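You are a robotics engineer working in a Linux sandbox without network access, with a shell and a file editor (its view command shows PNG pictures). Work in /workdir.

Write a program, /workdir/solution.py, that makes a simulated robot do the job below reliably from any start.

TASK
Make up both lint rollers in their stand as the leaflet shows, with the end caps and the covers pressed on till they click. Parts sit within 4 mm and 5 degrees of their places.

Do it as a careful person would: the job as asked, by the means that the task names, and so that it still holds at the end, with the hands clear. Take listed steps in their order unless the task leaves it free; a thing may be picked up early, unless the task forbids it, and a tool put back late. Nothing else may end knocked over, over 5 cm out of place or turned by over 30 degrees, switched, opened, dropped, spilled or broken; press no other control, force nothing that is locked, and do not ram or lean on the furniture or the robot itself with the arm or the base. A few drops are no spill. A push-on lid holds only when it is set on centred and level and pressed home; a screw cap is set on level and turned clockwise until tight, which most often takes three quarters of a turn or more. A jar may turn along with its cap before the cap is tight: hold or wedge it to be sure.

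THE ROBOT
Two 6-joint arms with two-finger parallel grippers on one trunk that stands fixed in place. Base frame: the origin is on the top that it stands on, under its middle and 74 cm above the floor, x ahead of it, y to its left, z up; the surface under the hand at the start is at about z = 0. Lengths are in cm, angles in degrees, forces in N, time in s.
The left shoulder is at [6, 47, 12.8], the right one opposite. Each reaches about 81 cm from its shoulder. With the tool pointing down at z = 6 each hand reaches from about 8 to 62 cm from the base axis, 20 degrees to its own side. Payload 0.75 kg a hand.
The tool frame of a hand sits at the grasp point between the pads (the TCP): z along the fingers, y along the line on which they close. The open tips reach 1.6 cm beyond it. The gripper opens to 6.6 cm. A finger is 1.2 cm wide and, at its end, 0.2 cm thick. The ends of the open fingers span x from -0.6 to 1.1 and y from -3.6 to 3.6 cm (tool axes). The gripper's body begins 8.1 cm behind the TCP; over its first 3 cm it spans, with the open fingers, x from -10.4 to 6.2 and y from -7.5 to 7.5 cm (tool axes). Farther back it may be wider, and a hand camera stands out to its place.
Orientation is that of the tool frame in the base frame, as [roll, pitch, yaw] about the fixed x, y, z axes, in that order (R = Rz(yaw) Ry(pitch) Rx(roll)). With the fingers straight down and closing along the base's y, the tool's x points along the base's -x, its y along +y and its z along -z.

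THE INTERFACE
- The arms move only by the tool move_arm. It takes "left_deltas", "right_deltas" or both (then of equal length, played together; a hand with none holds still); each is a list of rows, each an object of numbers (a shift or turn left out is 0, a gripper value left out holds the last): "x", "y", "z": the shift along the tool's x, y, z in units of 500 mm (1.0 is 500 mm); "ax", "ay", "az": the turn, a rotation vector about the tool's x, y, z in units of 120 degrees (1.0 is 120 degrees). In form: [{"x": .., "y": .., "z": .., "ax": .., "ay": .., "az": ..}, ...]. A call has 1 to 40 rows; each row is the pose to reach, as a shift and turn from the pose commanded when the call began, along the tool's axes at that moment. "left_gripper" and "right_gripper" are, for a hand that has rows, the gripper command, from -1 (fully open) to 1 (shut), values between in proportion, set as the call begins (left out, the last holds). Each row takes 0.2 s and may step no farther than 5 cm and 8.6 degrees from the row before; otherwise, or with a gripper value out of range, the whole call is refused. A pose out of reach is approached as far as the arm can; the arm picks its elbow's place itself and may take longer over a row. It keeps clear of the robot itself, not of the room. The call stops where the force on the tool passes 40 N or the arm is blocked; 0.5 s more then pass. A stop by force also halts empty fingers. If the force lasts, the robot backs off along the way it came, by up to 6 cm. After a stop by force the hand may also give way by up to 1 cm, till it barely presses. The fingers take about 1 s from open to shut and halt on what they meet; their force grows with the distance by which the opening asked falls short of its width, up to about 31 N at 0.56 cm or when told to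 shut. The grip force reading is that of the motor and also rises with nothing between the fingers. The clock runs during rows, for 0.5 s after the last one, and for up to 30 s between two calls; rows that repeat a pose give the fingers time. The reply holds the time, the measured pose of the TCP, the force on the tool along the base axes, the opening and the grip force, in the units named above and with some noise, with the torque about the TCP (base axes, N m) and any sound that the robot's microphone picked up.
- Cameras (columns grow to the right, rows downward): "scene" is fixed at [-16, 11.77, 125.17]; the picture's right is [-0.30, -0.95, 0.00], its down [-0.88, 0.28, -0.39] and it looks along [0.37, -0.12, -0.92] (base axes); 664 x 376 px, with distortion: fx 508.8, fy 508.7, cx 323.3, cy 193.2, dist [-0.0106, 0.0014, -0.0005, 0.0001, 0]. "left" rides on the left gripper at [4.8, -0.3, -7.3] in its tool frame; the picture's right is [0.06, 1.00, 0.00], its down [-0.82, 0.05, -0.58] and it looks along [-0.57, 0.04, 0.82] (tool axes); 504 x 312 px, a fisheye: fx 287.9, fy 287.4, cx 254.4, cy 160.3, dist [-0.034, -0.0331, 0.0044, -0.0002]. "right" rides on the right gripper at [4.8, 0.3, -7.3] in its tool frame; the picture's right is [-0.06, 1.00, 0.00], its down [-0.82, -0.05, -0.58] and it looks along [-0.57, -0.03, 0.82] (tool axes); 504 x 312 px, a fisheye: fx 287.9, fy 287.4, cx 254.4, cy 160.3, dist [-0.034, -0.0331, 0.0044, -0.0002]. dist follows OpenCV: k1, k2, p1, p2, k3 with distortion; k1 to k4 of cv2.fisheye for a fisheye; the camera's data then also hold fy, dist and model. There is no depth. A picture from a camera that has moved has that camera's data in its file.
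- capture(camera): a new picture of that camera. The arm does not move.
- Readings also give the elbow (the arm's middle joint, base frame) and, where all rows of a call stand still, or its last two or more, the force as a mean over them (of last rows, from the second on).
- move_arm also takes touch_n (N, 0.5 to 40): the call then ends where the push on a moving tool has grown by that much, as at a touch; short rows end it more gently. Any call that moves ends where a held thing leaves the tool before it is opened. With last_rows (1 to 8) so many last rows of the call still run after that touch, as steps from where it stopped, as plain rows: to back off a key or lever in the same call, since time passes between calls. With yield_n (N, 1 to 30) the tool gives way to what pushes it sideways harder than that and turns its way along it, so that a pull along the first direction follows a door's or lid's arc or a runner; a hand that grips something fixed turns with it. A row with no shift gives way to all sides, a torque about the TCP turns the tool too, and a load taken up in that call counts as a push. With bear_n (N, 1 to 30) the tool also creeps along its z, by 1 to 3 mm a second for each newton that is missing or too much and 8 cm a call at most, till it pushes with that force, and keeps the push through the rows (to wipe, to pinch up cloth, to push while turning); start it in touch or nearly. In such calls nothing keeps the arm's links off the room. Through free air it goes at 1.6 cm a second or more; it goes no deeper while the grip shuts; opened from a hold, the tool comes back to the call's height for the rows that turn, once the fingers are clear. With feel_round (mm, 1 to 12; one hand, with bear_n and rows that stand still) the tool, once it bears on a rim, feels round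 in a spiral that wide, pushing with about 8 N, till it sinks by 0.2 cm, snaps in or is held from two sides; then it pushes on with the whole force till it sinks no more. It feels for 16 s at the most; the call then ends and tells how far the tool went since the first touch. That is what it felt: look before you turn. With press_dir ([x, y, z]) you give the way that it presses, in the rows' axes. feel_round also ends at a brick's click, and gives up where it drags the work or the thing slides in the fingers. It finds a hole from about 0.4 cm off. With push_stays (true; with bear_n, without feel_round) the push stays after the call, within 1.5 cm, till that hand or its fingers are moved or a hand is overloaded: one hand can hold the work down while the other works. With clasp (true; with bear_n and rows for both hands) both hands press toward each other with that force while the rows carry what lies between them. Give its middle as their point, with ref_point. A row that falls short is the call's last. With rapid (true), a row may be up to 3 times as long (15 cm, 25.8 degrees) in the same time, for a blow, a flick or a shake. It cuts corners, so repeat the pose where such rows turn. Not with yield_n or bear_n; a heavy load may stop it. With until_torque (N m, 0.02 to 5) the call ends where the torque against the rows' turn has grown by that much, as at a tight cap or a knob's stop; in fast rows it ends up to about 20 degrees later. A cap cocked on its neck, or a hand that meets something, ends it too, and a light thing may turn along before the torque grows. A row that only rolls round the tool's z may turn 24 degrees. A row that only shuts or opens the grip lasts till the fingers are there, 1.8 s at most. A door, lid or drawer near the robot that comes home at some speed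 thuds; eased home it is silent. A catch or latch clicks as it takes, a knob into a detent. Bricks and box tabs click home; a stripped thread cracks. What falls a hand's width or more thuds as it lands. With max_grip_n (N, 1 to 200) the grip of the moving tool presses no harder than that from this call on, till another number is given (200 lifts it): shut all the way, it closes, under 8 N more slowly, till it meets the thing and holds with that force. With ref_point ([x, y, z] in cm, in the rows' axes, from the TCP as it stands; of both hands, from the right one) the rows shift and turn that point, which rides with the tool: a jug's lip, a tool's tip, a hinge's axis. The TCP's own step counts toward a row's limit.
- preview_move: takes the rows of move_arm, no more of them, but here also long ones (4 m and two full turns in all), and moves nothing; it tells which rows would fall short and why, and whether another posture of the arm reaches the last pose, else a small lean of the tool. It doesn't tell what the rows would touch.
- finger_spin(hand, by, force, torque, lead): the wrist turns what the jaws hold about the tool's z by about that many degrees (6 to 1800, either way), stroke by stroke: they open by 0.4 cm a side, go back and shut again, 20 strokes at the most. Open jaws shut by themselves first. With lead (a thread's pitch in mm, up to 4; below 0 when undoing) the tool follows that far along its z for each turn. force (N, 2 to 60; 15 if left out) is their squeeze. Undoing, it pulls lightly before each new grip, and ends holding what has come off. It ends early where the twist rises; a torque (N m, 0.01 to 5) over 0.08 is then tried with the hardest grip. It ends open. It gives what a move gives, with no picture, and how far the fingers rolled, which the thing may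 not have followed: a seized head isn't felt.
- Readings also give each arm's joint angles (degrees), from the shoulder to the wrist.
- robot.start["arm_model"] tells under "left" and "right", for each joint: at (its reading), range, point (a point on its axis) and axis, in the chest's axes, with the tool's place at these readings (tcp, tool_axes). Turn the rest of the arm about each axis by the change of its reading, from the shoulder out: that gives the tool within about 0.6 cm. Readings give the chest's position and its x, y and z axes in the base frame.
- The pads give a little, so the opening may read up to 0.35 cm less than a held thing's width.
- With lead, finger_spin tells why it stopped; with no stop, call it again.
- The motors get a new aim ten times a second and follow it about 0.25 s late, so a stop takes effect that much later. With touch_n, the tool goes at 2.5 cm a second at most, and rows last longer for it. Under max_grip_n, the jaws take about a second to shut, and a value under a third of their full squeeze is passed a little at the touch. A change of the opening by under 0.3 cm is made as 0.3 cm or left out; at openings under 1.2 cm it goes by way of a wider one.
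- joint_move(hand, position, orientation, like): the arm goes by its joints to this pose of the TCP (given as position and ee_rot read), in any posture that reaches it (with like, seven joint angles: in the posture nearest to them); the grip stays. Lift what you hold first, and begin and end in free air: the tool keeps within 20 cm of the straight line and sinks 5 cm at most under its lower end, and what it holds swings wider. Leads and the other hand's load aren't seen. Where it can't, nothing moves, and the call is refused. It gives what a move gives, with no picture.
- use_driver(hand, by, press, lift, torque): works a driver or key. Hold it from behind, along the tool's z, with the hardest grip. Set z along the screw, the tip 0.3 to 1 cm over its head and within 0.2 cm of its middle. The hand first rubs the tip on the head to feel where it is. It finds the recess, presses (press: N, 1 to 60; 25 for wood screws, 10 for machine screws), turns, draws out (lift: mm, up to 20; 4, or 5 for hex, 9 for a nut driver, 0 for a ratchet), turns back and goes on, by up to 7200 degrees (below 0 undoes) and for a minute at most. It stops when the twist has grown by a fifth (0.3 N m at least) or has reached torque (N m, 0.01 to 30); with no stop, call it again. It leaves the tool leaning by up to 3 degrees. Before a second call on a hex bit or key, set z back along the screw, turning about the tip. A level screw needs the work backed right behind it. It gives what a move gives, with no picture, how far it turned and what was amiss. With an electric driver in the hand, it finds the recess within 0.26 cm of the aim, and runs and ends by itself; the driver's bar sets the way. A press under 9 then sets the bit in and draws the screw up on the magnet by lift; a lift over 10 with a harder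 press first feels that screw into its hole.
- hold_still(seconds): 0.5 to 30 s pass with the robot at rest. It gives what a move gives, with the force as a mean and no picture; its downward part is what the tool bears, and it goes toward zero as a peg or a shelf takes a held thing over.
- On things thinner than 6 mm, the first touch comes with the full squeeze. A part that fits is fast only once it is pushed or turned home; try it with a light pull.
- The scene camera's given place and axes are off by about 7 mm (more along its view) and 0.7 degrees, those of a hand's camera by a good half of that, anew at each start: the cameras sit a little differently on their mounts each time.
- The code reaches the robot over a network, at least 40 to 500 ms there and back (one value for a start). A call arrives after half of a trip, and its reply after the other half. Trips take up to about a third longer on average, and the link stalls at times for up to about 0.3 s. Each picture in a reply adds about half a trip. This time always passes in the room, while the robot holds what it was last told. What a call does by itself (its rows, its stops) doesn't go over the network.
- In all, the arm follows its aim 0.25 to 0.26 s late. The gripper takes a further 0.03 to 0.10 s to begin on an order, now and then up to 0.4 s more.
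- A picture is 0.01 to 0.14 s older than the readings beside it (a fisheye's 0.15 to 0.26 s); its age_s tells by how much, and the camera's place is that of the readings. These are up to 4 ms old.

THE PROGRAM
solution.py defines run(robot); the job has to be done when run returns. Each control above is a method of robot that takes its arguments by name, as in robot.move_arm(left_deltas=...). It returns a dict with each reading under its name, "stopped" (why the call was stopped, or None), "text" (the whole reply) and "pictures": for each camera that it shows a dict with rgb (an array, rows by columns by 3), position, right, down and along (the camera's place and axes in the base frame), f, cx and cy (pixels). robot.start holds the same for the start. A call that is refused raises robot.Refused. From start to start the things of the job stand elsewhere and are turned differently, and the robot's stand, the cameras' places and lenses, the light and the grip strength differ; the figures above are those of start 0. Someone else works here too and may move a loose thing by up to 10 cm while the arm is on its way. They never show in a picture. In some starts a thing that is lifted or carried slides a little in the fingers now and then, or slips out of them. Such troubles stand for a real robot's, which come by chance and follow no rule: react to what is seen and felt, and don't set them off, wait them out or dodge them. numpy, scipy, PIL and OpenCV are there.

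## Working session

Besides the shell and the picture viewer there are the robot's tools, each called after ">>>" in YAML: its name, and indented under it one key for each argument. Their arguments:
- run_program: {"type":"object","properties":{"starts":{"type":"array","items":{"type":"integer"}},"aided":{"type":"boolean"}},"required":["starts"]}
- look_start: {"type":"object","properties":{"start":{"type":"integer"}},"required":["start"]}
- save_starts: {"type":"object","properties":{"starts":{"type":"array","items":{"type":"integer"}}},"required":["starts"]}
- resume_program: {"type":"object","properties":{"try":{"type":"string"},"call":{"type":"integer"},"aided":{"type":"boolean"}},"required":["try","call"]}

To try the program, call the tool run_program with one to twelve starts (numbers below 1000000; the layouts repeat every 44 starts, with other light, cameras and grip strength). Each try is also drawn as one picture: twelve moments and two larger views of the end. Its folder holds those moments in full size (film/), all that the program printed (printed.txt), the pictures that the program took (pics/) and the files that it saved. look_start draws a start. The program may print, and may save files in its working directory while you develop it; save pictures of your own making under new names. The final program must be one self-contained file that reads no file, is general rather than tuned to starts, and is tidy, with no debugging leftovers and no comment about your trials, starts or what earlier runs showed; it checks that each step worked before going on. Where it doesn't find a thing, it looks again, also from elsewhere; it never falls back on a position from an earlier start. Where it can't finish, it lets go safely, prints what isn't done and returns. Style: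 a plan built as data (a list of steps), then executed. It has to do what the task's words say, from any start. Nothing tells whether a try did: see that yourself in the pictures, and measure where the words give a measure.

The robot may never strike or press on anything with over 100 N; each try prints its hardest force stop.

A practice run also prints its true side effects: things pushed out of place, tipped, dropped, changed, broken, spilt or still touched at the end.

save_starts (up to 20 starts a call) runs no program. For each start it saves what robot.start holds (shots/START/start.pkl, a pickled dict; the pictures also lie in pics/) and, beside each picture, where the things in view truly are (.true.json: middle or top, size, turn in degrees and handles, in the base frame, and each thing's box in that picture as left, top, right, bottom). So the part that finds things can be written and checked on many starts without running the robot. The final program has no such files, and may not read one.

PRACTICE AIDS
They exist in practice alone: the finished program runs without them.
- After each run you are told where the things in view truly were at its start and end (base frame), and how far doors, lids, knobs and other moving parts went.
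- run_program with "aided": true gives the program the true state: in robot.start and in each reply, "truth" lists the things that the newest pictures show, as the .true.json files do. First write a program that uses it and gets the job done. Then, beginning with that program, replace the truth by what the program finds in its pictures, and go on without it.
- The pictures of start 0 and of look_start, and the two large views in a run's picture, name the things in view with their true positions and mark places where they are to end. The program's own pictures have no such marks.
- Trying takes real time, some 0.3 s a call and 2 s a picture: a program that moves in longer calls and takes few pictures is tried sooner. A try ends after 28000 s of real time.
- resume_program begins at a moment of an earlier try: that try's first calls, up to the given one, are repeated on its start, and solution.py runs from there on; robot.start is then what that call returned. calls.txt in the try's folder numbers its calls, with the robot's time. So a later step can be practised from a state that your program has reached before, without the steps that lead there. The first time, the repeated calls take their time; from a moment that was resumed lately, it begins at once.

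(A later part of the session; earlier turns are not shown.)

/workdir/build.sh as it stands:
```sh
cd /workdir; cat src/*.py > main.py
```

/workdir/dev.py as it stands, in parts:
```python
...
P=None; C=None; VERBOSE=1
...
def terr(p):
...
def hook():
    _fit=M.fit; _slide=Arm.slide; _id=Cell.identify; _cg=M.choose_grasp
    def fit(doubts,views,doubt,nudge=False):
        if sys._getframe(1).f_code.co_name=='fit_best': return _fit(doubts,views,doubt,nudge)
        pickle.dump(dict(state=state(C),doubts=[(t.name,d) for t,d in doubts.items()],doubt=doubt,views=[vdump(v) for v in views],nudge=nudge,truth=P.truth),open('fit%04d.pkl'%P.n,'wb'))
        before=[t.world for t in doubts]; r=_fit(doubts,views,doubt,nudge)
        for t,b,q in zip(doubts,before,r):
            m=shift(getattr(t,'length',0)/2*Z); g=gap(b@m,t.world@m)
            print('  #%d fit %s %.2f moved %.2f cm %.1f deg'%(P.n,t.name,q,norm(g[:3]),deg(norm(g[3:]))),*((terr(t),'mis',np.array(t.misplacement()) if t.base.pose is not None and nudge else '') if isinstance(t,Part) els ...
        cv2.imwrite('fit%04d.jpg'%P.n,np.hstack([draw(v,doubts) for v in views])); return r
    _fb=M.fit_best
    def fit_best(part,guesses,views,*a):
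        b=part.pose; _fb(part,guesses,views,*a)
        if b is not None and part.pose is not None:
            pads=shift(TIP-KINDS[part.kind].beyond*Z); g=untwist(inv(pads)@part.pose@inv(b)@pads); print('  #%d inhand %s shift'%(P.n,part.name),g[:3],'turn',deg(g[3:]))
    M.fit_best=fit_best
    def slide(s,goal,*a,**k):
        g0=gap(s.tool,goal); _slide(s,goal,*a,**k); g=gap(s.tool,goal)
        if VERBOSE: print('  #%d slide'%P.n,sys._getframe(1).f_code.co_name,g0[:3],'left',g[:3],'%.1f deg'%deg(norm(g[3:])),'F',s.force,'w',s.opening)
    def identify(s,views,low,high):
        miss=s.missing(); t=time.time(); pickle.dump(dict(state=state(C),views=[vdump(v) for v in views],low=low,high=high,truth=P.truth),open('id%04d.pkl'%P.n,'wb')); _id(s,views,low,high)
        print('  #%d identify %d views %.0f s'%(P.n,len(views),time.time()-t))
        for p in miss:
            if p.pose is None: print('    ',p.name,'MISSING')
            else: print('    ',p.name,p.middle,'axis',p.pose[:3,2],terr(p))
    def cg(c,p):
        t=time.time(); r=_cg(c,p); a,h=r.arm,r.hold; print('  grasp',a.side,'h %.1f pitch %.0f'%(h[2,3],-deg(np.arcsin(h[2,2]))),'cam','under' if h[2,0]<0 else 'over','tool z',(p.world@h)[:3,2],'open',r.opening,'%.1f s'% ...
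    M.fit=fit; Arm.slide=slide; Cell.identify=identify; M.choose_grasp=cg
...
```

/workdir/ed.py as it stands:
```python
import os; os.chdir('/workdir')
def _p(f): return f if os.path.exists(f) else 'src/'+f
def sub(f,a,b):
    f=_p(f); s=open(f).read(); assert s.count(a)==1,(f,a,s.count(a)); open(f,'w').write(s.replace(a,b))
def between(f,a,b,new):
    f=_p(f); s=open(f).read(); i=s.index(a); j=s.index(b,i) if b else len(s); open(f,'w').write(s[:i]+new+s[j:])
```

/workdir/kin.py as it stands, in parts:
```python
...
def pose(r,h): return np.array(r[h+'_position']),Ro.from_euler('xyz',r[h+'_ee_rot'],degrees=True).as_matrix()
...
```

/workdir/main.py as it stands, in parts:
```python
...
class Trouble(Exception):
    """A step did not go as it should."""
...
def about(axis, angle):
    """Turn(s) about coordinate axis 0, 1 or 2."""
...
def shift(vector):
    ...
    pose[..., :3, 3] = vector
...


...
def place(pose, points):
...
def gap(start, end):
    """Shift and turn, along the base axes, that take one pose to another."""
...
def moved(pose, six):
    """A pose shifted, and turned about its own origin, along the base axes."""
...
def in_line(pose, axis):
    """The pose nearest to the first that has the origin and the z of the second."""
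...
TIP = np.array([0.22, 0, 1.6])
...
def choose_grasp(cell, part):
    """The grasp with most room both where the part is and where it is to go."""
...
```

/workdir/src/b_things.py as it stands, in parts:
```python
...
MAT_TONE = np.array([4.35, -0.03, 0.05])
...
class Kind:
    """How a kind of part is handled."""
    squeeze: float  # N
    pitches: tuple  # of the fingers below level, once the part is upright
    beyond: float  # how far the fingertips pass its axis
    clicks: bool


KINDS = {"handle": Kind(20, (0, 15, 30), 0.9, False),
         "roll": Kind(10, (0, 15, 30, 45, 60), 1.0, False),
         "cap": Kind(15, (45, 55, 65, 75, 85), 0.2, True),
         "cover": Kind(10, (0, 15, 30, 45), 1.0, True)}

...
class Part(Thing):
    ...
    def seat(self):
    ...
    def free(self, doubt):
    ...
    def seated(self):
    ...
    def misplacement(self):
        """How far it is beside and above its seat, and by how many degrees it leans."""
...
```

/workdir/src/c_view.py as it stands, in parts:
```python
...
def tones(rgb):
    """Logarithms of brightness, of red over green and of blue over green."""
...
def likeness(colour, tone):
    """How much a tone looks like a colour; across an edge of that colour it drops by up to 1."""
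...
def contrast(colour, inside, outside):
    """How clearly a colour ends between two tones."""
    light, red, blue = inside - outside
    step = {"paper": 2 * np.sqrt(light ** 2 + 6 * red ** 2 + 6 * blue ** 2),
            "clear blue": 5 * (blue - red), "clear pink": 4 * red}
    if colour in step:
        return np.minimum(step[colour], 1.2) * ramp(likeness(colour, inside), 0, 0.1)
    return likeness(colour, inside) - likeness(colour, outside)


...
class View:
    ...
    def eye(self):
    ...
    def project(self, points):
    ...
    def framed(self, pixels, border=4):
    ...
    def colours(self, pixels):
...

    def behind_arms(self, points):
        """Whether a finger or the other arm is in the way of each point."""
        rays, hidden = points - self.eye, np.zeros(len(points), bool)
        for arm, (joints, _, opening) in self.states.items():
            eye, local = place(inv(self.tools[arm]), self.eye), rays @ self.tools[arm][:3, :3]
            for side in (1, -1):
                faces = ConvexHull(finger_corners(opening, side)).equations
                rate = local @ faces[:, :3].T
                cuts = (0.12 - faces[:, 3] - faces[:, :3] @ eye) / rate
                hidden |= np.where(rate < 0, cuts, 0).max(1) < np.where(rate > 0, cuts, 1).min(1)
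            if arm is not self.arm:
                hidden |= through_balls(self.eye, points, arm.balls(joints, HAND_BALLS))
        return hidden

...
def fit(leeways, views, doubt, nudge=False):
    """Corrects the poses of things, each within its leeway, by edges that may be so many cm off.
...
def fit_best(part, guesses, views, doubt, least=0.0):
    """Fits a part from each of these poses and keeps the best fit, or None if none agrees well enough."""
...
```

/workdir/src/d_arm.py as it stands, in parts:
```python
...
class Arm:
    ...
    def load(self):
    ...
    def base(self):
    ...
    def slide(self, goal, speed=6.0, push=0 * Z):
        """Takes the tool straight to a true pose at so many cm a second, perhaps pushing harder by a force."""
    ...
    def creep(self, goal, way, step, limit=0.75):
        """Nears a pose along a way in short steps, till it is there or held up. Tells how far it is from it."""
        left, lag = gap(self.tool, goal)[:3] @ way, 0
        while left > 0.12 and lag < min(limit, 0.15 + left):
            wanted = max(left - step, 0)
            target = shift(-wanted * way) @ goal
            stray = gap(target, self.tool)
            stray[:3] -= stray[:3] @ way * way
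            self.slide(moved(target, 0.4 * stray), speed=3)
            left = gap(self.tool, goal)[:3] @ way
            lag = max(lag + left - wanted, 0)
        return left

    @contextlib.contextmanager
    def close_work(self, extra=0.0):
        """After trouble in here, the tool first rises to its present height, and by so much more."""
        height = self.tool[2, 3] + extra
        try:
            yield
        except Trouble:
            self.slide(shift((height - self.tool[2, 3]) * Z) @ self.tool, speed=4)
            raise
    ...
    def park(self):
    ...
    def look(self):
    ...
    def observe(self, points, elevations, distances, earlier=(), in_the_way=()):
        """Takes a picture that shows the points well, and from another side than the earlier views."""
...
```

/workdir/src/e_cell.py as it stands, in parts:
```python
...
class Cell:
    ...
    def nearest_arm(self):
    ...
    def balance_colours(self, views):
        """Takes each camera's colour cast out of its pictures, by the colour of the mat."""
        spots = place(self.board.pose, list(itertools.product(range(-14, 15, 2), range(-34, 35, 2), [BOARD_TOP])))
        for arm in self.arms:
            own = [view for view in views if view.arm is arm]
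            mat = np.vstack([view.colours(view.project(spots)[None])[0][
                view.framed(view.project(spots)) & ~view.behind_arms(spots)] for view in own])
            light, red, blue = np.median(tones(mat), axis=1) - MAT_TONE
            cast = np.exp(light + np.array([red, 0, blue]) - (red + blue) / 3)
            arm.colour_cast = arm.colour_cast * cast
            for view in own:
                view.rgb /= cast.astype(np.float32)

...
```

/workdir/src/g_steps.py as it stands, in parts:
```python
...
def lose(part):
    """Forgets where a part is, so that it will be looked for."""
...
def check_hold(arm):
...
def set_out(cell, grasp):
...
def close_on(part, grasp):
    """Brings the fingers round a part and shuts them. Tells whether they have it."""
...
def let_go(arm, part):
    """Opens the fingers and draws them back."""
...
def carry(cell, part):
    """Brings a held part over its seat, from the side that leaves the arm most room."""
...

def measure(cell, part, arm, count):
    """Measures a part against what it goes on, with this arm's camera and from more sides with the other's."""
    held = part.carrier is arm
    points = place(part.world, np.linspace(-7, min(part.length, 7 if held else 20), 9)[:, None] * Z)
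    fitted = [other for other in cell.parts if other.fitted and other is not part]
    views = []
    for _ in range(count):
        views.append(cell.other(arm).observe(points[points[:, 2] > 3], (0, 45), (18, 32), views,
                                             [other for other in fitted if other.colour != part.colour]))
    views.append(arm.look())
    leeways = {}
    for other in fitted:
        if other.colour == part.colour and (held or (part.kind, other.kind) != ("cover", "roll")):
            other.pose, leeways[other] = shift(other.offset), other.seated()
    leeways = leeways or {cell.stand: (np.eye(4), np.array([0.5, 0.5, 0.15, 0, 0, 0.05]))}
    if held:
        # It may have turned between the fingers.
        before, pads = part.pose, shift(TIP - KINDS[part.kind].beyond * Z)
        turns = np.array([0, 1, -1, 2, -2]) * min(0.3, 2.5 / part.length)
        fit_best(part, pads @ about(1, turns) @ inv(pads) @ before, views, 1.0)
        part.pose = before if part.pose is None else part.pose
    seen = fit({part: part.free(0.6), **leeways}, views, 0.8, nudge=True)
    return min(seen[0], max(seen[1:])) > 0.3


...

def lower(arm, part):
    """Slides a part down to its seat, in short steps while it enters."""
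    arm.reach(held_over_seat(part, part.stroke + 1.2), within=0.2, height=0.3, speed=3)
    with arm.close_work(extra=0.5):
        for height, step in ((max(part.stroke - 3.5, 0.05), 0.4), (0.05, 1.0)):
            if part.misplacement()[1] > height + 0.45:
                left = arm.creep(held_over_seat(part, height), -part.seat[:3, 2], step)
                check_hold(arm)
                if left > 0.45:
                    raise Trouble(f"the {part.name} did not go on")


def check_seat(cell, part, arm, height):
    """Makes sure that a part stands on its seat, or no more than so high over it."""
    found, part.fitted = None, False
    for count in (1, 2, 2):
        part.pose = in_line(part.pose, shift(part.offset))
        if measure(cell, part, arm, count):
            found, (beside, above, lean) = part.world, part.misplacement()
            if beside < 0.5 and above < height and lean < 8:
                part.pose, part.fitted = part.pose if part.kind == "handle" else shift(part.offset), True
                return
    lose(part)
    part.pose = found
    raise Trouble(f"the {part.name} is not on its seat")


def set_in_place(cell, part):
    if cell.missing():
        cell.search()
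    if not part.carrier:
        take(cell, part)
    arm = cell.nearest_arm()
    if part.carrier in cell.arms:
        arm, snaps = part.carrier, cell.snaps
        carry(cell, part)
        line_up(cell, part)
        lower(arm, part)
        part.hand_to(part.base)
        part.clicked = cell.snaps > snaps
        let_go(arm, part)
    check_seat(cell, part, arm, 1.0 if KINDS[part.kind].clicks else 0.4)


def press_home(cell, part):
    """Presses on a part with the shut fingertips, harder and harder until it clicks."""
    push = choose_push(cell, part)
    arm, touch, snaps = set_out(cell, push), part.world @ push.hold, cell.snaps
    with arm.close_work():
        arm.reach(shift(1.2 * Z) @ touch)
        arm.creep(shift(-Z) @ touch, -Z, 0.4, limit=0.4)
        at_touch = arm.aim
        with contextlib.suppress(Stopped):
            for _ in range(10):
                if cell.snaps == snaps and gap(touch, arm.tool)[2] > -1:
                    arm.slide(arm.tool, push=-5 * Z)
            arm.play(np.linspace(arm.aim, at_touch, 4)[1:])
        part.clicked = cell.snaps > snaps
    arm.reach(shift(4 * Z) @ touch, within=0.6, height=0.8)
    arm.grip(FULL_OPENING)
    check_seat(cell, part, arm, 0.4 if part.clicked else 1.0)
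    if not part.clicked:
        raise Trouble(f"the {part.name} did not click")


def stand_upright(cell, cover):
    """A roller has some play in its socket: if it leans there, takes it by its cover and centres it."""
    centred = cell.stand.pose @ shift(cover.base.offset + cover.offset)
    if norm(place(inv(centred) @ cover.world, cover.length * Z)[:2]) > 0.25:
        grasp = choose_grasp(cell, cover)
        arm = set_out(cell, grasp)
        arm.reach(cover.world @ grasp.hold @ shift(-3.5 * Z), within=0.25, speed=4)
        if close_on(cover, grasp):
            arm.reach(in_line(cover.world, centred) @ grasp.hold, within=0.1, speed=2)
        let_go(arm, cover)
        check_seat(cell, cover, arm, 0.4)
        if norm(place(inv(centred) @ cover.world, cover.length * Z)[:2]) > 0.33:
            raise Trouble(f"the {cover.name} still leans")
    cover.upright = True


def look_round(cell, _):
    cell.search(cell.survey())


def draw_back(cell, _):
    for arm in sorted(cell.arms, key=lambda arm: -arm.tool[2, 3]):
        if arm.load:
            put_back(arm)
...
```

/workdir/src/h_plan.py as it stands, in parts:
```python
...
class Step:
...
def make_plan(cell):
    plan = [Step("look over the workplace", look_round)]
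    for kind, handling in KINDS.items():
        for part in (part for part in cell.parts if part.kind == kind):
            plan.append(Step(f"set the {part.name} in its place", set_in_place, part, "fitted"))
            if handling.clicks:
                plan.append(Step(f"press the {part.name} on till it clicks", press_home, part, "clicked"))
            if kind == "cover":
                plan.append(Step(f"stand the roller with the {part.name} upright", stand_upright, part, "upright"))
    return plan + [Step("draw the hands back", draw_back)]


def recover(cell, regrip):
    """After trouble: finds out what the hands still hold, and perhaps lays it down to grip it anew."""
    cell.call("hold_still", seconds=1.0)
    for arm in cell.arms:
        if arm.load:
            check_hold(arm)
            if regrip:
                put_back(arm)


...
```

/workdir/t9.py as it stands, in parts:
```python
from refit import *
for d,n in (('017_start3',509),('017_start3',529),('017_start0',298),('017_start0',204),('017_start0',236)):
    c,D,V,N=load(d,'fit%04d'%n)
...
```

View /workdir/my/a.png

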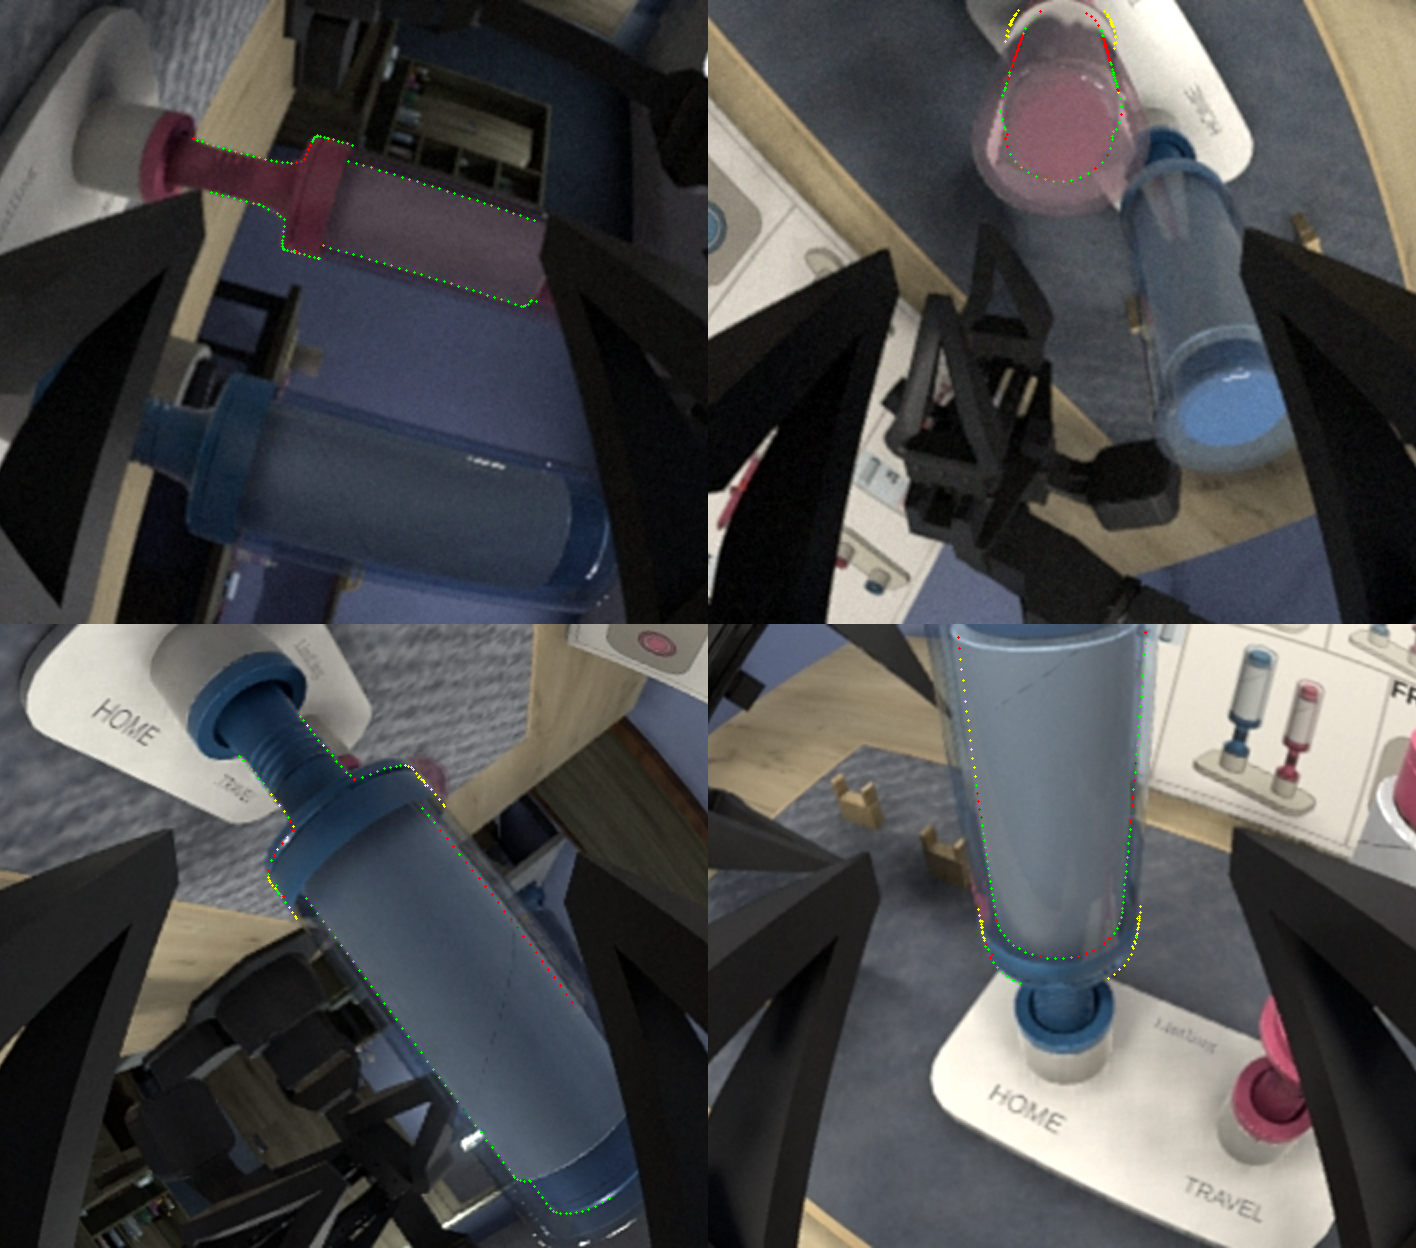

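```bash
cd /workdir && python3 - <<'E'
from ed import *
sub('c_view.py','''    light, red, blue = inside - outside
''','''    light, red, blue = inside - outside
    if colour == "tinted":
        return np.minimum(2 * np.sqrt(np.maximum(light, 0) ** 2 + 6 * red ** 2 + 6 * blue ** 2), 1.2)
''')
sub('c_view.py','''    def behind_arms(self''','''    def samples(self, points):
        """The tones at those of the points that are in sight."""
        pixels = self.project(points)
        return tones(self.colours(pixels[None])[0][self.framed(pixels) & ~self.behind_arms(points)])

    def behind_arms(self''')
between('e_cell.py','            mat = np.vstack([view.colours','            cast = ','''            light, red, blue = np.median(np.hstack([view.samples(spots) for view in own]), axis=1) - MAT_TONE
''')
sub('b_things.py','''    clicks: bool
''','''    short: float  # how far short of its seat it may stop before it is let go
    clicks: bool
''')
sub('b_things.py','0.9, False)','0.9, 0.45, False)'); sub('b_things.py','1.0, False)','1.0, 0.45, False)'); sub('b_things.py','0.2, True)','0.2, 0.45, True)'); sub('b_things.py','1.0, True)','1.0, 0.85, True)')
between('d_arm.py','        left, lag = gap(self.tool, goal)','    @contextlib','''        left, lag = gap(self.tool, goal)[:3] @ way, 0
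        while left > 0.12:
            length = min(left, step)
            target = shift((length - left) * way) @ goal
            stray = gap(target, self.tool)
            stray[:3] -= stray[:3] @ way * way
            self.slide(moved(target, 0.4 * stray), speed=3)
            short, left = gap(self.tool, target)[:3] @ way, gap(self.tool, goal)[:3] @ way
            lag = max(lag + short, 0)
            if lag > min(limit, 0.15 + left) and short > length / 2:
                break
        return left

''')
f='g_steps.py'
between(f,'def measure(cell','def lower(arm','''def look_at(cell, part, arm, count):
    """Pictures of a part and what it goes on: so many from the other hand, and one from this."""
    reach = min(part.length, 7) if part.carrier is arm else part.length
    points = place(part.world, np.outer(np.linspace(-7, reach, 9), Z))
    beside = [other for other in cell.parts if other.fitted and other.colour != part.colour]
    views = []
    for _ in range(count):
        views.append(cell.other(arm).observe(points[points[:, 2] > 3], (0, 45), (18, 32), views, beside))
    return views + [arm.look()]


def footing(cell, part):
    """Puts what is under a part back at its proper place, and tells how it may be off."""
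    under = [other for other in cell.parts if other.fitted and other.colour == part.colour and other is not part]
    for other in under:
        other.pose = shift(other.offset)
    return {other: other.seated() for other in under} or {cell.stand: (np.eye(4), [0.5, 0.5, 0.15, 0, 0, 0.05])}


def measure(cell, part, views):
    """Measures a part against what it goes on. Tells whether both were seen."""
    seen = fit({part: part.free(0.6), **footing(cell, part)}, views, 0.8, nudge=True)
    return min(seen[0], max(seen[1:])) > 0.3


def line_up(cell, part):
    """Measures a held part, which may have turned between the pads, until it is in line with its seat."""
    arm, pads = part.carrier, shift(TIP - KINDS[part.kind].beyond * Z)
    turns = pads @ about(1, np.array([0, 1, -1, 2, -2]) * min(0.3, 2.5 / part.length)) @ inv(pads)
    for _ in range(4):
        before, views = part.pose, look_at(cell, part, arm, 2)
        check_hold(arm)
        fit_best(part, turns @ before, views, 1.0)
        if part.pose is None or not measure(cell, part, views):
            part.pose = before
        elif part.misplacement()[0] < 1 and part.misplacement()[2] < 5:
            return
        else:
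            carry(cell, part)
    raise Trouble(f"the {part.name} cannot be seen well enough")


''')
sub(f,'if left > 0.45:\n                    raise','if left > KINDS[part.kind].short:\n                    raise')
between(f,'def check_seat','def set_in_place','''def check_seat(cell, part, arm):
    """Makes sure that a part stands on its seat."""
    found, part.fitted = None, False
    for count in (1, 2, 2):
        part.pose = shift(part.offset)
        if part.kind == "cover":
            part.fitted = covered(cell, part, look_at(cell, part, arm, 2))
        elif measure(cell, part, look_at(cell, part, arm, count)):
            found, (beside, above, lean) = part.world, part.misplacement()
            unpressed = KINDS[part.kind].clicks and not part.clicked
            part.fitted = beside < 0.5 and above < (1.0 if unpressed else 0.4) and lean < 8
        if part.fitted:
            return
    lose(part)
    part.pose = found
    raise Trouble(f"the {part.name} is not on its seat")


def covered(cell, cover, views):
    """The edges of a cover that is on are faint, but it tints the roll under it."""
    roll = next(part for part in cell.parts if (part.kind, part.colour) == ("roll", cover.colour))
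    roll.shapes[0].colour = "tinted"
    seen = fit(footing(cell, cover), views, 0.8, nudge=True)
    axis = place(roll.world, np.outer(np.linspace(0.2, 0.7, 8), roll.length * Z))
    tint = likeness(f"clear {cover.colour}", np.hstack([view.samples(axis) for view in views[:-1]]))
    return max(seen) > 0.3 and (tint > 0.5).sum() > len(tint) / 2


''')
sub(f,'check_seat(cell, part, arm, 1.0 if KINDS[part.kind].clicks else 0.4)','check_seat(cell, part, arm)')
sub(f,'check_seat(cell, part, arm, 0.4 if part.clicked else 1.0)','check_seat(cell, part, arm)')
between(f,'def stand_upright','def look_round','''def stand_upright(cell, cover):
    """A roller has some play in its socket: if it leans there, takes it by its cover and centres it."""
    def off_centre():
        return norm(place(inv(centred) @ cover.world, cover.length * Z)[:2])

    centred = cell.stand.pose @ shift(cover.base.offset + cover.offset)
    arm = cell.nearest_arm()
    arm.park()
    check_seat(cell, cover, arm)
    if off_centre() > 0.25:
        grasp = choose_grasp(cell, cover)
        arm = set_out(cell, grasp)
        arm.reach(cover.world @ grasp.hold @ shift(-3.5 * Z), within=0.25, speed=4)
        if close_on(cover, grasp):
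            arm.reach(in_line(cover.world, centred) @ grasp.hold, within=0.1, speed=2)
        let_go(arm, cover)
        check_seat(cell, cover, arm)
        if off_centre() > 0.33:
            raise Trouble(f"the roller with the {cover.name} still leans")
    cover.upright = True


''')
between('h_plan.py','            if kind == "cover":','def recover','''    plan += [Step(f"stand the roller with the {part.name} upright", stand_upright, part, "upright")
             for part in cell.parts if part.kind == "cover"]
    return plan + [Step("draw the hands back", draw_back)]


''')
sub('dev.py',"    M.fit_best=fit_best\n","""    M.fit_best=fit_best
    _cv=M.covered
    def covered(c,cover,views):
        r=_cv(c,cover,views); roll=[p for p in c.parts if (p.kind,p.colour)==('roll',cover.colour)][0]
        t=likeness('clear '+cover.colour,np.hstack([v.samples(place(roll.world,np.outer(np.linspace(.2,.7,8),roll.length*Z))) for v in views[:-1]]))
        print('  #%d covered'%P.n,r,'tint %.2f of %d'%((t>.5).mean(),len(t)),'top off',place(inv(c.stand.pose@shift(cover.base.offset))@cover.world,cover.length*Z)[:2],terr(cover)); return r
    M.covered=covered
""")
E
sh build.sh; cat > t11.py <<'E'
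from refit import *
for d,n in [('018_start15',k) for k in (612,623,648,713,741,434,508,468)]+[('017_start0',k) for k in (612,637,712,741,474,550,450,523)]:
    c,D,V,N=load(d,'fit%04d'%n); cov=N[D['doubts'][0][0].replace('cap','cover')]; roll=N[cov.name.replace('cover','roll')]
    t=likeness('clear '+cov.colour,np.hstack([v.samples(place(roll.world,np.outer(np.linspace(.2,.7,8),roll.length*Z))) for v in V[:-1]])); print(n,D['doubts'][0][0],t)
E
python3 t11.py
```

```text
612 large cover [0.91 0.86 1.   0.8  0.75 0.97 0.92 0.85]
623 large cover [0.98 0.91 0.83 0.58 0.33 0.95 1.   0.86 0.59 0.76 0.65 0.63 0.87 1.   0.76 0.83]
648 large cover [0.41 0.59 0.62 0.93 0.44 0.71 0.82 0.65]
713 small cover [0.66 0.55 0.59 0.52 0.64 0.47 0.52 0.47]
741 small cover [0.53 0.56 0.65 0.6  0.6  0.66 0.68 0.61]
434 large cap [0. 0. 0. 0. 0. 0. 0. 0.]
508 small cap [0. 0. 0. 0. 0. 0. 0. 0.]
468 small cap [0. 0. 0. 0. 0. 0. 0. 0. 0. 0. 0. 0. 0. 0. 0. 0.]
612 large cover [0.93 1.   1.   1.   0.99 0.83 0.97 1.  ]
637 large cover [0.59 0.52 0.68 0.58 0.61 0.45 0.55 0.56]
712 small cover [0.45 0.52 0.59 0.55 0.58 0.53 0.54 0.58]
741 small cover [0.5  0.56 0.6  0.66 0.62 0.63 0.64 0.58]
474 large cap [0. 0. 0. 0. 0. 0. 0.]
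550 small cap [0. 0. 0. 0. 0. 0. 0. 0.]
450 large cap [0. 0. 0. 0. 0. 0. 0. 0.]
523 small cap [0. 0. 0. 0. 0. 0. 0. 0.]
```

```bash
cd /workdir && sed -i 's/(tint > 0.5).sum()/(tint > 0.2).sum()/' src/g_steps.py && sed -i 's/((t>.5).mean()/((t>.2).mean()/' dev.py && sh build.sh
```

```text
(no output)
```

>>> run_program:
  starts: [1,2,4,12,22,39,40,43]
  aided: true

```text
start 1: the program ran to its end; ended at 998 s after 803 calls; force stops 0; side effects: none; picture: runs/019_start1/film.png
truly, at the start (base frame, cm): large roller handle middle [32.3, 26.0, 4.2], turned -90.0 degrees; large sticky roll middle [39.6, -30.4, 5.8], turned 50.0 degrees; small roller handle middle [31.3, 15.9, 4.2], turned -90.0 degrees; small sticky roll middle [21.0, -24.6, 4.8], turned -80.0 degrees; large end cap middle [47.6, -16.0, 1.6], turned 57.0 degrees; large roller cover middle [42.4, 2.4, 3.4], turned -57.0 degrees; small end cap middle [48.0, -6.2, 1.6], turned 45.0 degrees; small roller cover middle [16.7, -5.1, 2.9], turned -135.0 degrees; lint roller stand middle [29.5, -1.0, 3.3], turned -90.0 degrees; lint roller board middle [32.5, -1.0, 2.2], turned -90.0 degrees; lint roller leaflet middle [62.0, -1.0, 13.3], turned -90.0 degrees
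truly, at the end (base frame, cm): large roller handle middle [30.1, 3.8, 12.3], turned -117.0 degrees; large sticky roll middle [30.1, 3.7, 16.6], turned 19.0 degrees; small roller handle middle [30.1, -5.8, 11.3], turned -118.0 degrees; small sticky roll middle [30.1, -5.8, 15.6], turned -42.0 degrees; large end cap middle [30.1, 3.8, 22.5], turned 135.0 degrees; large roller cover middle [30.1, 3.8, 17.4], turned 59.0 degrees; small end cap middle [30.1, -5.8, 20.5], turned 82.0 degrees; small roller cover middle [30.1, -5.8, 16.4], turned 4.0 degrees
Could not set the small cover in its place: the small cover is not where it was.
LEFT t=998 [] RETRIES [('set the small cover in its place', 2)]

start 2: the program ran to its end; ended at 1100 s after 778 calls; force stops 0; side effects: none; picture: runs/019_start2/film.png
truly, at the start (base frame, cm): large roller handle middle [27.3, 25.9, 4.2], turned -90.0 degrees; large sticky roll middle [15.4, -14.2, 5.8], turned 16.0 degrees; small roller handle middle [26.3, 15.9, 4.2], turned -90.0 degrees; small sticky roll middle [22.4, -30.6, 4.8], turned -158.0 degrees; large end cap middle [34.8, 3.0, 1.6], turned -56.0 degrees; large roller cover middle [34.5, -13.7, 3.4], turned -96.0 degrees; small end cap middle [39.7, -22.9, 1.6], turned -75.0 degrees; small roller cover middle [31.6, -36.0, 2.9], turned 133.0 degrees; lint roller stand middle [24.5, -1.0, 3.3], turned -90.0 degrees; lint roller board middle [27.5, -1.0, 2.2], turned -90.0 degrees; lint roller leaflet middle [57.0, -1.0, 13.3], turned -90.0 degrees
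truly, at the end (base frame, cm): large roller handle middle [25.1, 3.8, 12.3], turned 127.0 degrees; large sticky roll middle [25.1, 3.7, 16.6], turned 135.0 degrees; small roller handle middle [25.1, -5.8, 11.3], turned 122.0 degrees; small sticky roll middle [25.1, -5.8, 15.6], turned -28.0 degrees; large end cap middle [25.1, 3.8, 22.5], turned 117.0 degrees; large roller cover middle [25.1, 3.8, 17.4], turned -58.0 degrees; small end cap middle [25.1, -5.8, 20.5], turned -174.0 degrees; small roller cover middle [25.1, -5.8, 16.4], turned -86.0 degrees
Could not set the large cover in its place: the large cover is not where it was.
LEFT t=1100 [] RETRIES [('set the large cover in its place', 2)]

start 4: the program ran to its end; ended at 1058 s after 782 calls; force stops 0; side effects: none; picture: runs/019_start4/film.png
truly, at the start (base frame, cm): large roller handle middle [32.3, 21.0, 4.2], turned -90.0 degrees; large sticky roll middle [45.8, -28.6, 5.8], turned 165.0 degrees; small roller handle middle [31.3, 10.9, 4.2], turned -90.0 degrees; small sticky roll middle [24.4, -33.7, 4.8], turned 165.0 degrees; large end cap middle [41.1, -0.3, 1.6], turned -79.0 degrees; large roller cover middle [44.2, -18.8, 3.4], turned -110.0 degrees; small end cap middle [45.3, 7.6, 1.6], turned -60.0 degrees; small roller cover middle [34.8, -41.8, 2.9], turned -142.0 degrees; lint roller stand middle [29.5, -6.0, 3.3], turned -90.0 degrees; lint roller board middle [32.5, -6.0, 2.2], turned -90.0 degrees; lint roller leaflet middle [62.3, -4.5, 13.3], turned -90.0 degrees
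truly, at the end (base frame, cm): large roller handle middle [30.1, -1.2, 12.3], turned -116.0 degrees; large sticky roll middle [30.1, -1.2, 16.6], turned 96.0 degrees; small roller handle middle [30.1, -10.8, 11.3], turned -125.0 degrees; small sticky roll middle [30.1, -10.8, 15.6], turned 165.0 degrees; large end cap middle [30.1, -1.2, 22.5], turned -94.0 degrees; large roller cover middle [30.1, -1.2, 17.4], turned 103.0 degrees; small end cap middle [30.1, -10.8, 20.5], turned -15.0 degrees; small roller cover middle [30.1, -10.8, 16.4], turned 178.0 degrees
Could not set the large cap in its place: a move of the left arm ended early (out of reach).
Could not set the large cover in its place: the large cover is not where it was.
LEFT t=1058 [] RETRIES [('set the large cap in its place', 2), ('set the large cover in its place', 2)]

start 12: the program ran to its end; ended at 984 s after 758 calls; force stops 0; side effects: none; picture: runs/019_start12/film.png
truly, at the start (base frame, cm): large roller handle middle [32.3, 26.0, 4.2], turned -90.0 degrees; large sticky roll middle [27.1, -17.4, 5.8], turned -105.0 degrees; small roller handle middle [31.3, 15.9, 4.2], turned -90.0 degrees; small sticky roll middle [27.4, -36.0, 4.8], turned 125.0 degrees; large end cap middle [48.9, 1.0, 1.5], turned 19.0 degrees; large roller cover middle [41.0, -7.8, 3.4], turned 43.0 degrees; small end cap middle [45.6, 13.9, 1.6], turned 59.0 degrees; small roller cover middle [16.9, -16.3, 2.9], turned 135.0 degrees; lint roller stand middle [29.5, -1.0, 3.3], turned -90.0 degrees; lint roller board middle [32.5, -1.0, 2.2], turned -90.0 degrees; lint roller leaflet middle [62.1, 0.3, 13.3], turned -90.0 degrees
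truly, at the end (base frame, cm): large roller handle middle [30.1, 3.8, 12.3], turned -109.0 degrees; large sticky roll middle [30.1, 3.8, 16.6], turned 156.0 degrees; small roller handle middle [30.1, -5.8, 11.3], turned -117.0 degrees; small sticky roll middle [30.1, -5.8, 15.6], turned 125.0 degrees; large end cap middle [30.1, 3.8, 22.5], turned -51.0 degrees; large roller cover middle [30.1, 3.8, 17.4], turned -179.0 degrees; small end cap middle [30.1, -5.8, 20.5], turned 140.0 degrees; small roller cover middle [30.1, -5.8, 16.4], turned -147.0 degrees
LEFT t=984 [] RETRIES []

start 22: the program ran to its end; ended at 492 s after 349 calls; force stops 0; side effects: none; picture: runs/019_start22/film.png
truly, at the start (base frame, cm): large roller handle middle [32.3, 21.0, 4.2], turned -90.0 degrees; large sticky roll middle [9.5, -20.4, 2.1], turned -91.0 degrees; small roller handle middle [31.3, 10.9, 4.2], turned -90.0 degrees; small sticky roll middle [21.6, -39.2, 4.8], turned -85.0 degrees; large end cap middle [45.4, 8.7, 1.6], turned 72.0 degrees; large roller cover middle [46.6, -15.9, 3.4], turned -161.0 degrees; small end cap middle [40.8, 1.9, 1.6], turned -179.0 degrees; small roller cover middle [31.1, -39.1, 2.9], turned -112.0 degrees; lint roller stand middle [29.5, -6.0, 3.3], turned -90.0 degrees; lint roller board middle [32.5, -6.0, 2.2], turned -90.0 degrees; lint roller leaflet middle [62.0, -6.0, 13.3], turned -90.0 degrees
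truly, at the end (base frame, cm): large roller handle middle [30.1, -1.1, 12.3], turned -115.0 degrees; large sticky roll middle [30.1, -1.1, 16.6], turned -78.0 degrees; small roller handle middle [30.1, -10.7, 11.3], turned -125.0 degrees; small sticky roll middle [21.6, -39.2, 4.8], turned -85.0 degrees; large end cap middle [45.4, 8.7, 1.6], turned 72.0 degrees; large roller cover middle [46.2, -15.6, 3.4], turned 145.0 degrees; small end cap middle [40.8, 1.9, 1.6], turned -179.0 degrees; small roller cover middle [30.7, -40.3, 2.9], turned -110.0 degrees
Could not set the small roll in its place: a move of the right arm ended early (out of reach).
Could not set the small roll in its place: a move of the right arm ended early (out of reach).
Could not set the small roll in its place: a move of the right arm ended early (out of reach).
Could not set the small roll in its place: a move of the right arm ended early (out of reach).
Could not set the small roll in its place: a move of the right arm ended early (out of reach).
Could not set the small roll in its place: a move of the right arm ended early (out of reach).
LEFT t=492 ['set the small roll in its place', 'set the large cap in its place', 'press the large cap on till it clicks', 'set the small cap in its place', 'press the small cap on till it clicks', 'set the large cover in its place', 'press the large cover on t

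start 39: the program ran to its end; ended at 1180 s after 917 calls; force stops 0; side effects: none; picture: runs/019_start39/film.png
truly, at the start (base frame, cm): large roller handle middle [32.3, 26.0, 4.2], turned -90.0 degrees; large sticky roll middle [38.7, -35.9, 5.8], turned 67.0 degrees; small roller handle middle [31.3, 15.9, 4.2], turned -90.0 degrees; small sticky roll middle [11.4, -28.4, 1.5], turned 89.0 degrees; large end cap middle [39.3, -10.9, 1.6], turned 103.0 degrees; large roller cover middle [41.7, -17.3, 3.4], turned 138.0 degrees; small end cap middle [39.9, -3.0, 1.6], turned -70.0 degrees; small roller cover middle [31.7, -30.7, 2.9], turned 88.0 degrees; lint roller stand middle [29.5, -1.0, 3.3], turned -90.0 degrees; lint roller board middle [32.5, -1.0, 2.2], turned -90.0 degrees; lint roller leaflet middle [62.0, -1.0, 13.3], turned -90.0 degrees
truly, at the end (base frame, cm): large roller handle middle [30.1, 3.8, 12.3], turned -117.0 degrees; large sticky roll middle [30.1, 3.7, 16.6], turned 17.0 degrees; small roller handle middle [30.1, -5.8, 11.3], turned -114.0 degrees; small sticky roll middle [30.1, -5.8, 15.6], turned -175.0 degrees; large end cap middle [30.1, 3.8, 22.5], turned -167.0 degrees; large roller cover middle [30.1, 3.8, 17.4], turned 40.0 degrees; small end cap middle [30.1, -5.8, 20.5], turned 159.0 degrees; small roller cover middle [30.1, -5.8, 16.4], turned -123.0 degrees
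Could not set the large cover in its place: a move of the left arm ended early (out of reach).
Could not set the large cover in its place: a move of the left arm ended early (out of reach).
LEFT t=1180 [] RETRIES [('set the large cover in its place', 3)]

start 40: the program ran to its end; ended at 1298 s after 795 calls; force stops 0; side effects: none; picture: runs/019_start40/film.png
truly, at the start (base frame, cm): large roller handle middle [32.3, 25.9, 4.2], turned -90.0 degrees; large sticky roll middle [18.2, -7.0, 5.8], turned -103.0 degrees; small roller handle middle [31.3, 15.9, 4.2], turned -90.0 degrees; small sticky roll middle [17.0, -24.9, 4.8], turned -57.0 degrees; large end cap middle [31.8, -16.1, 1.6], turned 89.0 degrees; large roller cover middle [42.8, -15.3, 3.4], turned -16.0 degrees; small end cap middle [49.4, -11.4, 1.3], turned -17.0 degrees; small roller cover middle [44.5, -24.4, 2.9], turned 61.0 degrees; lint roller stand middle [29.5, -1.0, 3.3], turned -90.0 degrees; lint roller board middle [32.5, -1.0, 2.2], turned -90.0 degrees; lint roller leaflet middle [62.0, -1.0, 13.3], turned -90.0 degrees
truly, at the end (base frame, cm): large roller handle middle [30.1, 3.8, 12.3], turned -118.0 degrees; large sticky roll middle [30.1, 3.9, 16.6], turned -52.0 degrees; small roller handle middle [30.1, -5.8, 11.3], turned 135.0 degrees; small sticky roll middle [30.1, -5.8, 15.6], turned -57.0 degrees; large end cap middle [30.1, 3.8, 22.5], turned 112.0 degrees; large roller cover middle [30.1, 3.8, 17.4], turned -153.0 degrees; small end cap middle [30.1, -5.8, 20.5], turned 74.0 degrees; small roller cover middle [30.1, -5.8, 16.4], turned -171.0 degrees
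LEFT t=1298 [] RETRIES []

start 43: the program ran to its end; ended at 1156 s after 808 calls; force stops 0; side effects: none; picture: runs/019_start43/film.png
truly, at the start (base frame, cm): large roller handle middle [32.3, 25.9, 4.2], turned -90.0 degrees; large sticky roll middle [37.2, -35.3, 5.8], turned -119.0 degrees; small roller handle middle [31.3, 15.9, 4.2], turned -90.0 degrees; small sticky roll middle [20.5, -25.4, 4.8], turned 149.0 degrees; large end cap middle [48.0, 10.8, 1.6], turned 127.0 degrees; large roller cover middle [41.7, -4.7, 3.4], turned -47.0 degrees; small end cap middle [49.2, -5.2, 1.3], turned 127.0 degrees; small roller cover middle [23.4, -18.8, 2.9], turned -166.0 degrees; lint roller stand middle [29.5, -1.0, 3.3], turned -90.0 degrees; lint roller board middle [32.5, -1.0, 2.2], turned -90.0 degrees; lint roller leaflet middle [62.0, -1.0, 13.3], turned -90.0 degrees
truly, at the end (base frame, cm): large roller handle middle [30.1, 3.9, 12.3], turned -117.0 degrees; large sticky roll middle [30.1, 3.9, 16.6], turned 161.0 degrees; small roller handle middle [30.1, -5.8, 11.3], turned -116.0 degrees; small sticky roll middle [30.1, -5.8, 15.6], turned 168.0 degrees; large end cap middle [30.1, 3.9, 22.5], turned 37.0 degrees; large roller cover middle [30.1, 3.9, 17.4], turned 177.0 degrees; small end cap middle [30.1, -5.8, 20.5], turned 109.0 degrees; small roller cover middle [30.1, -5.8, 16.4], turned -172.0 degrees
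LEFT t=1156 [] RETRIES []
```

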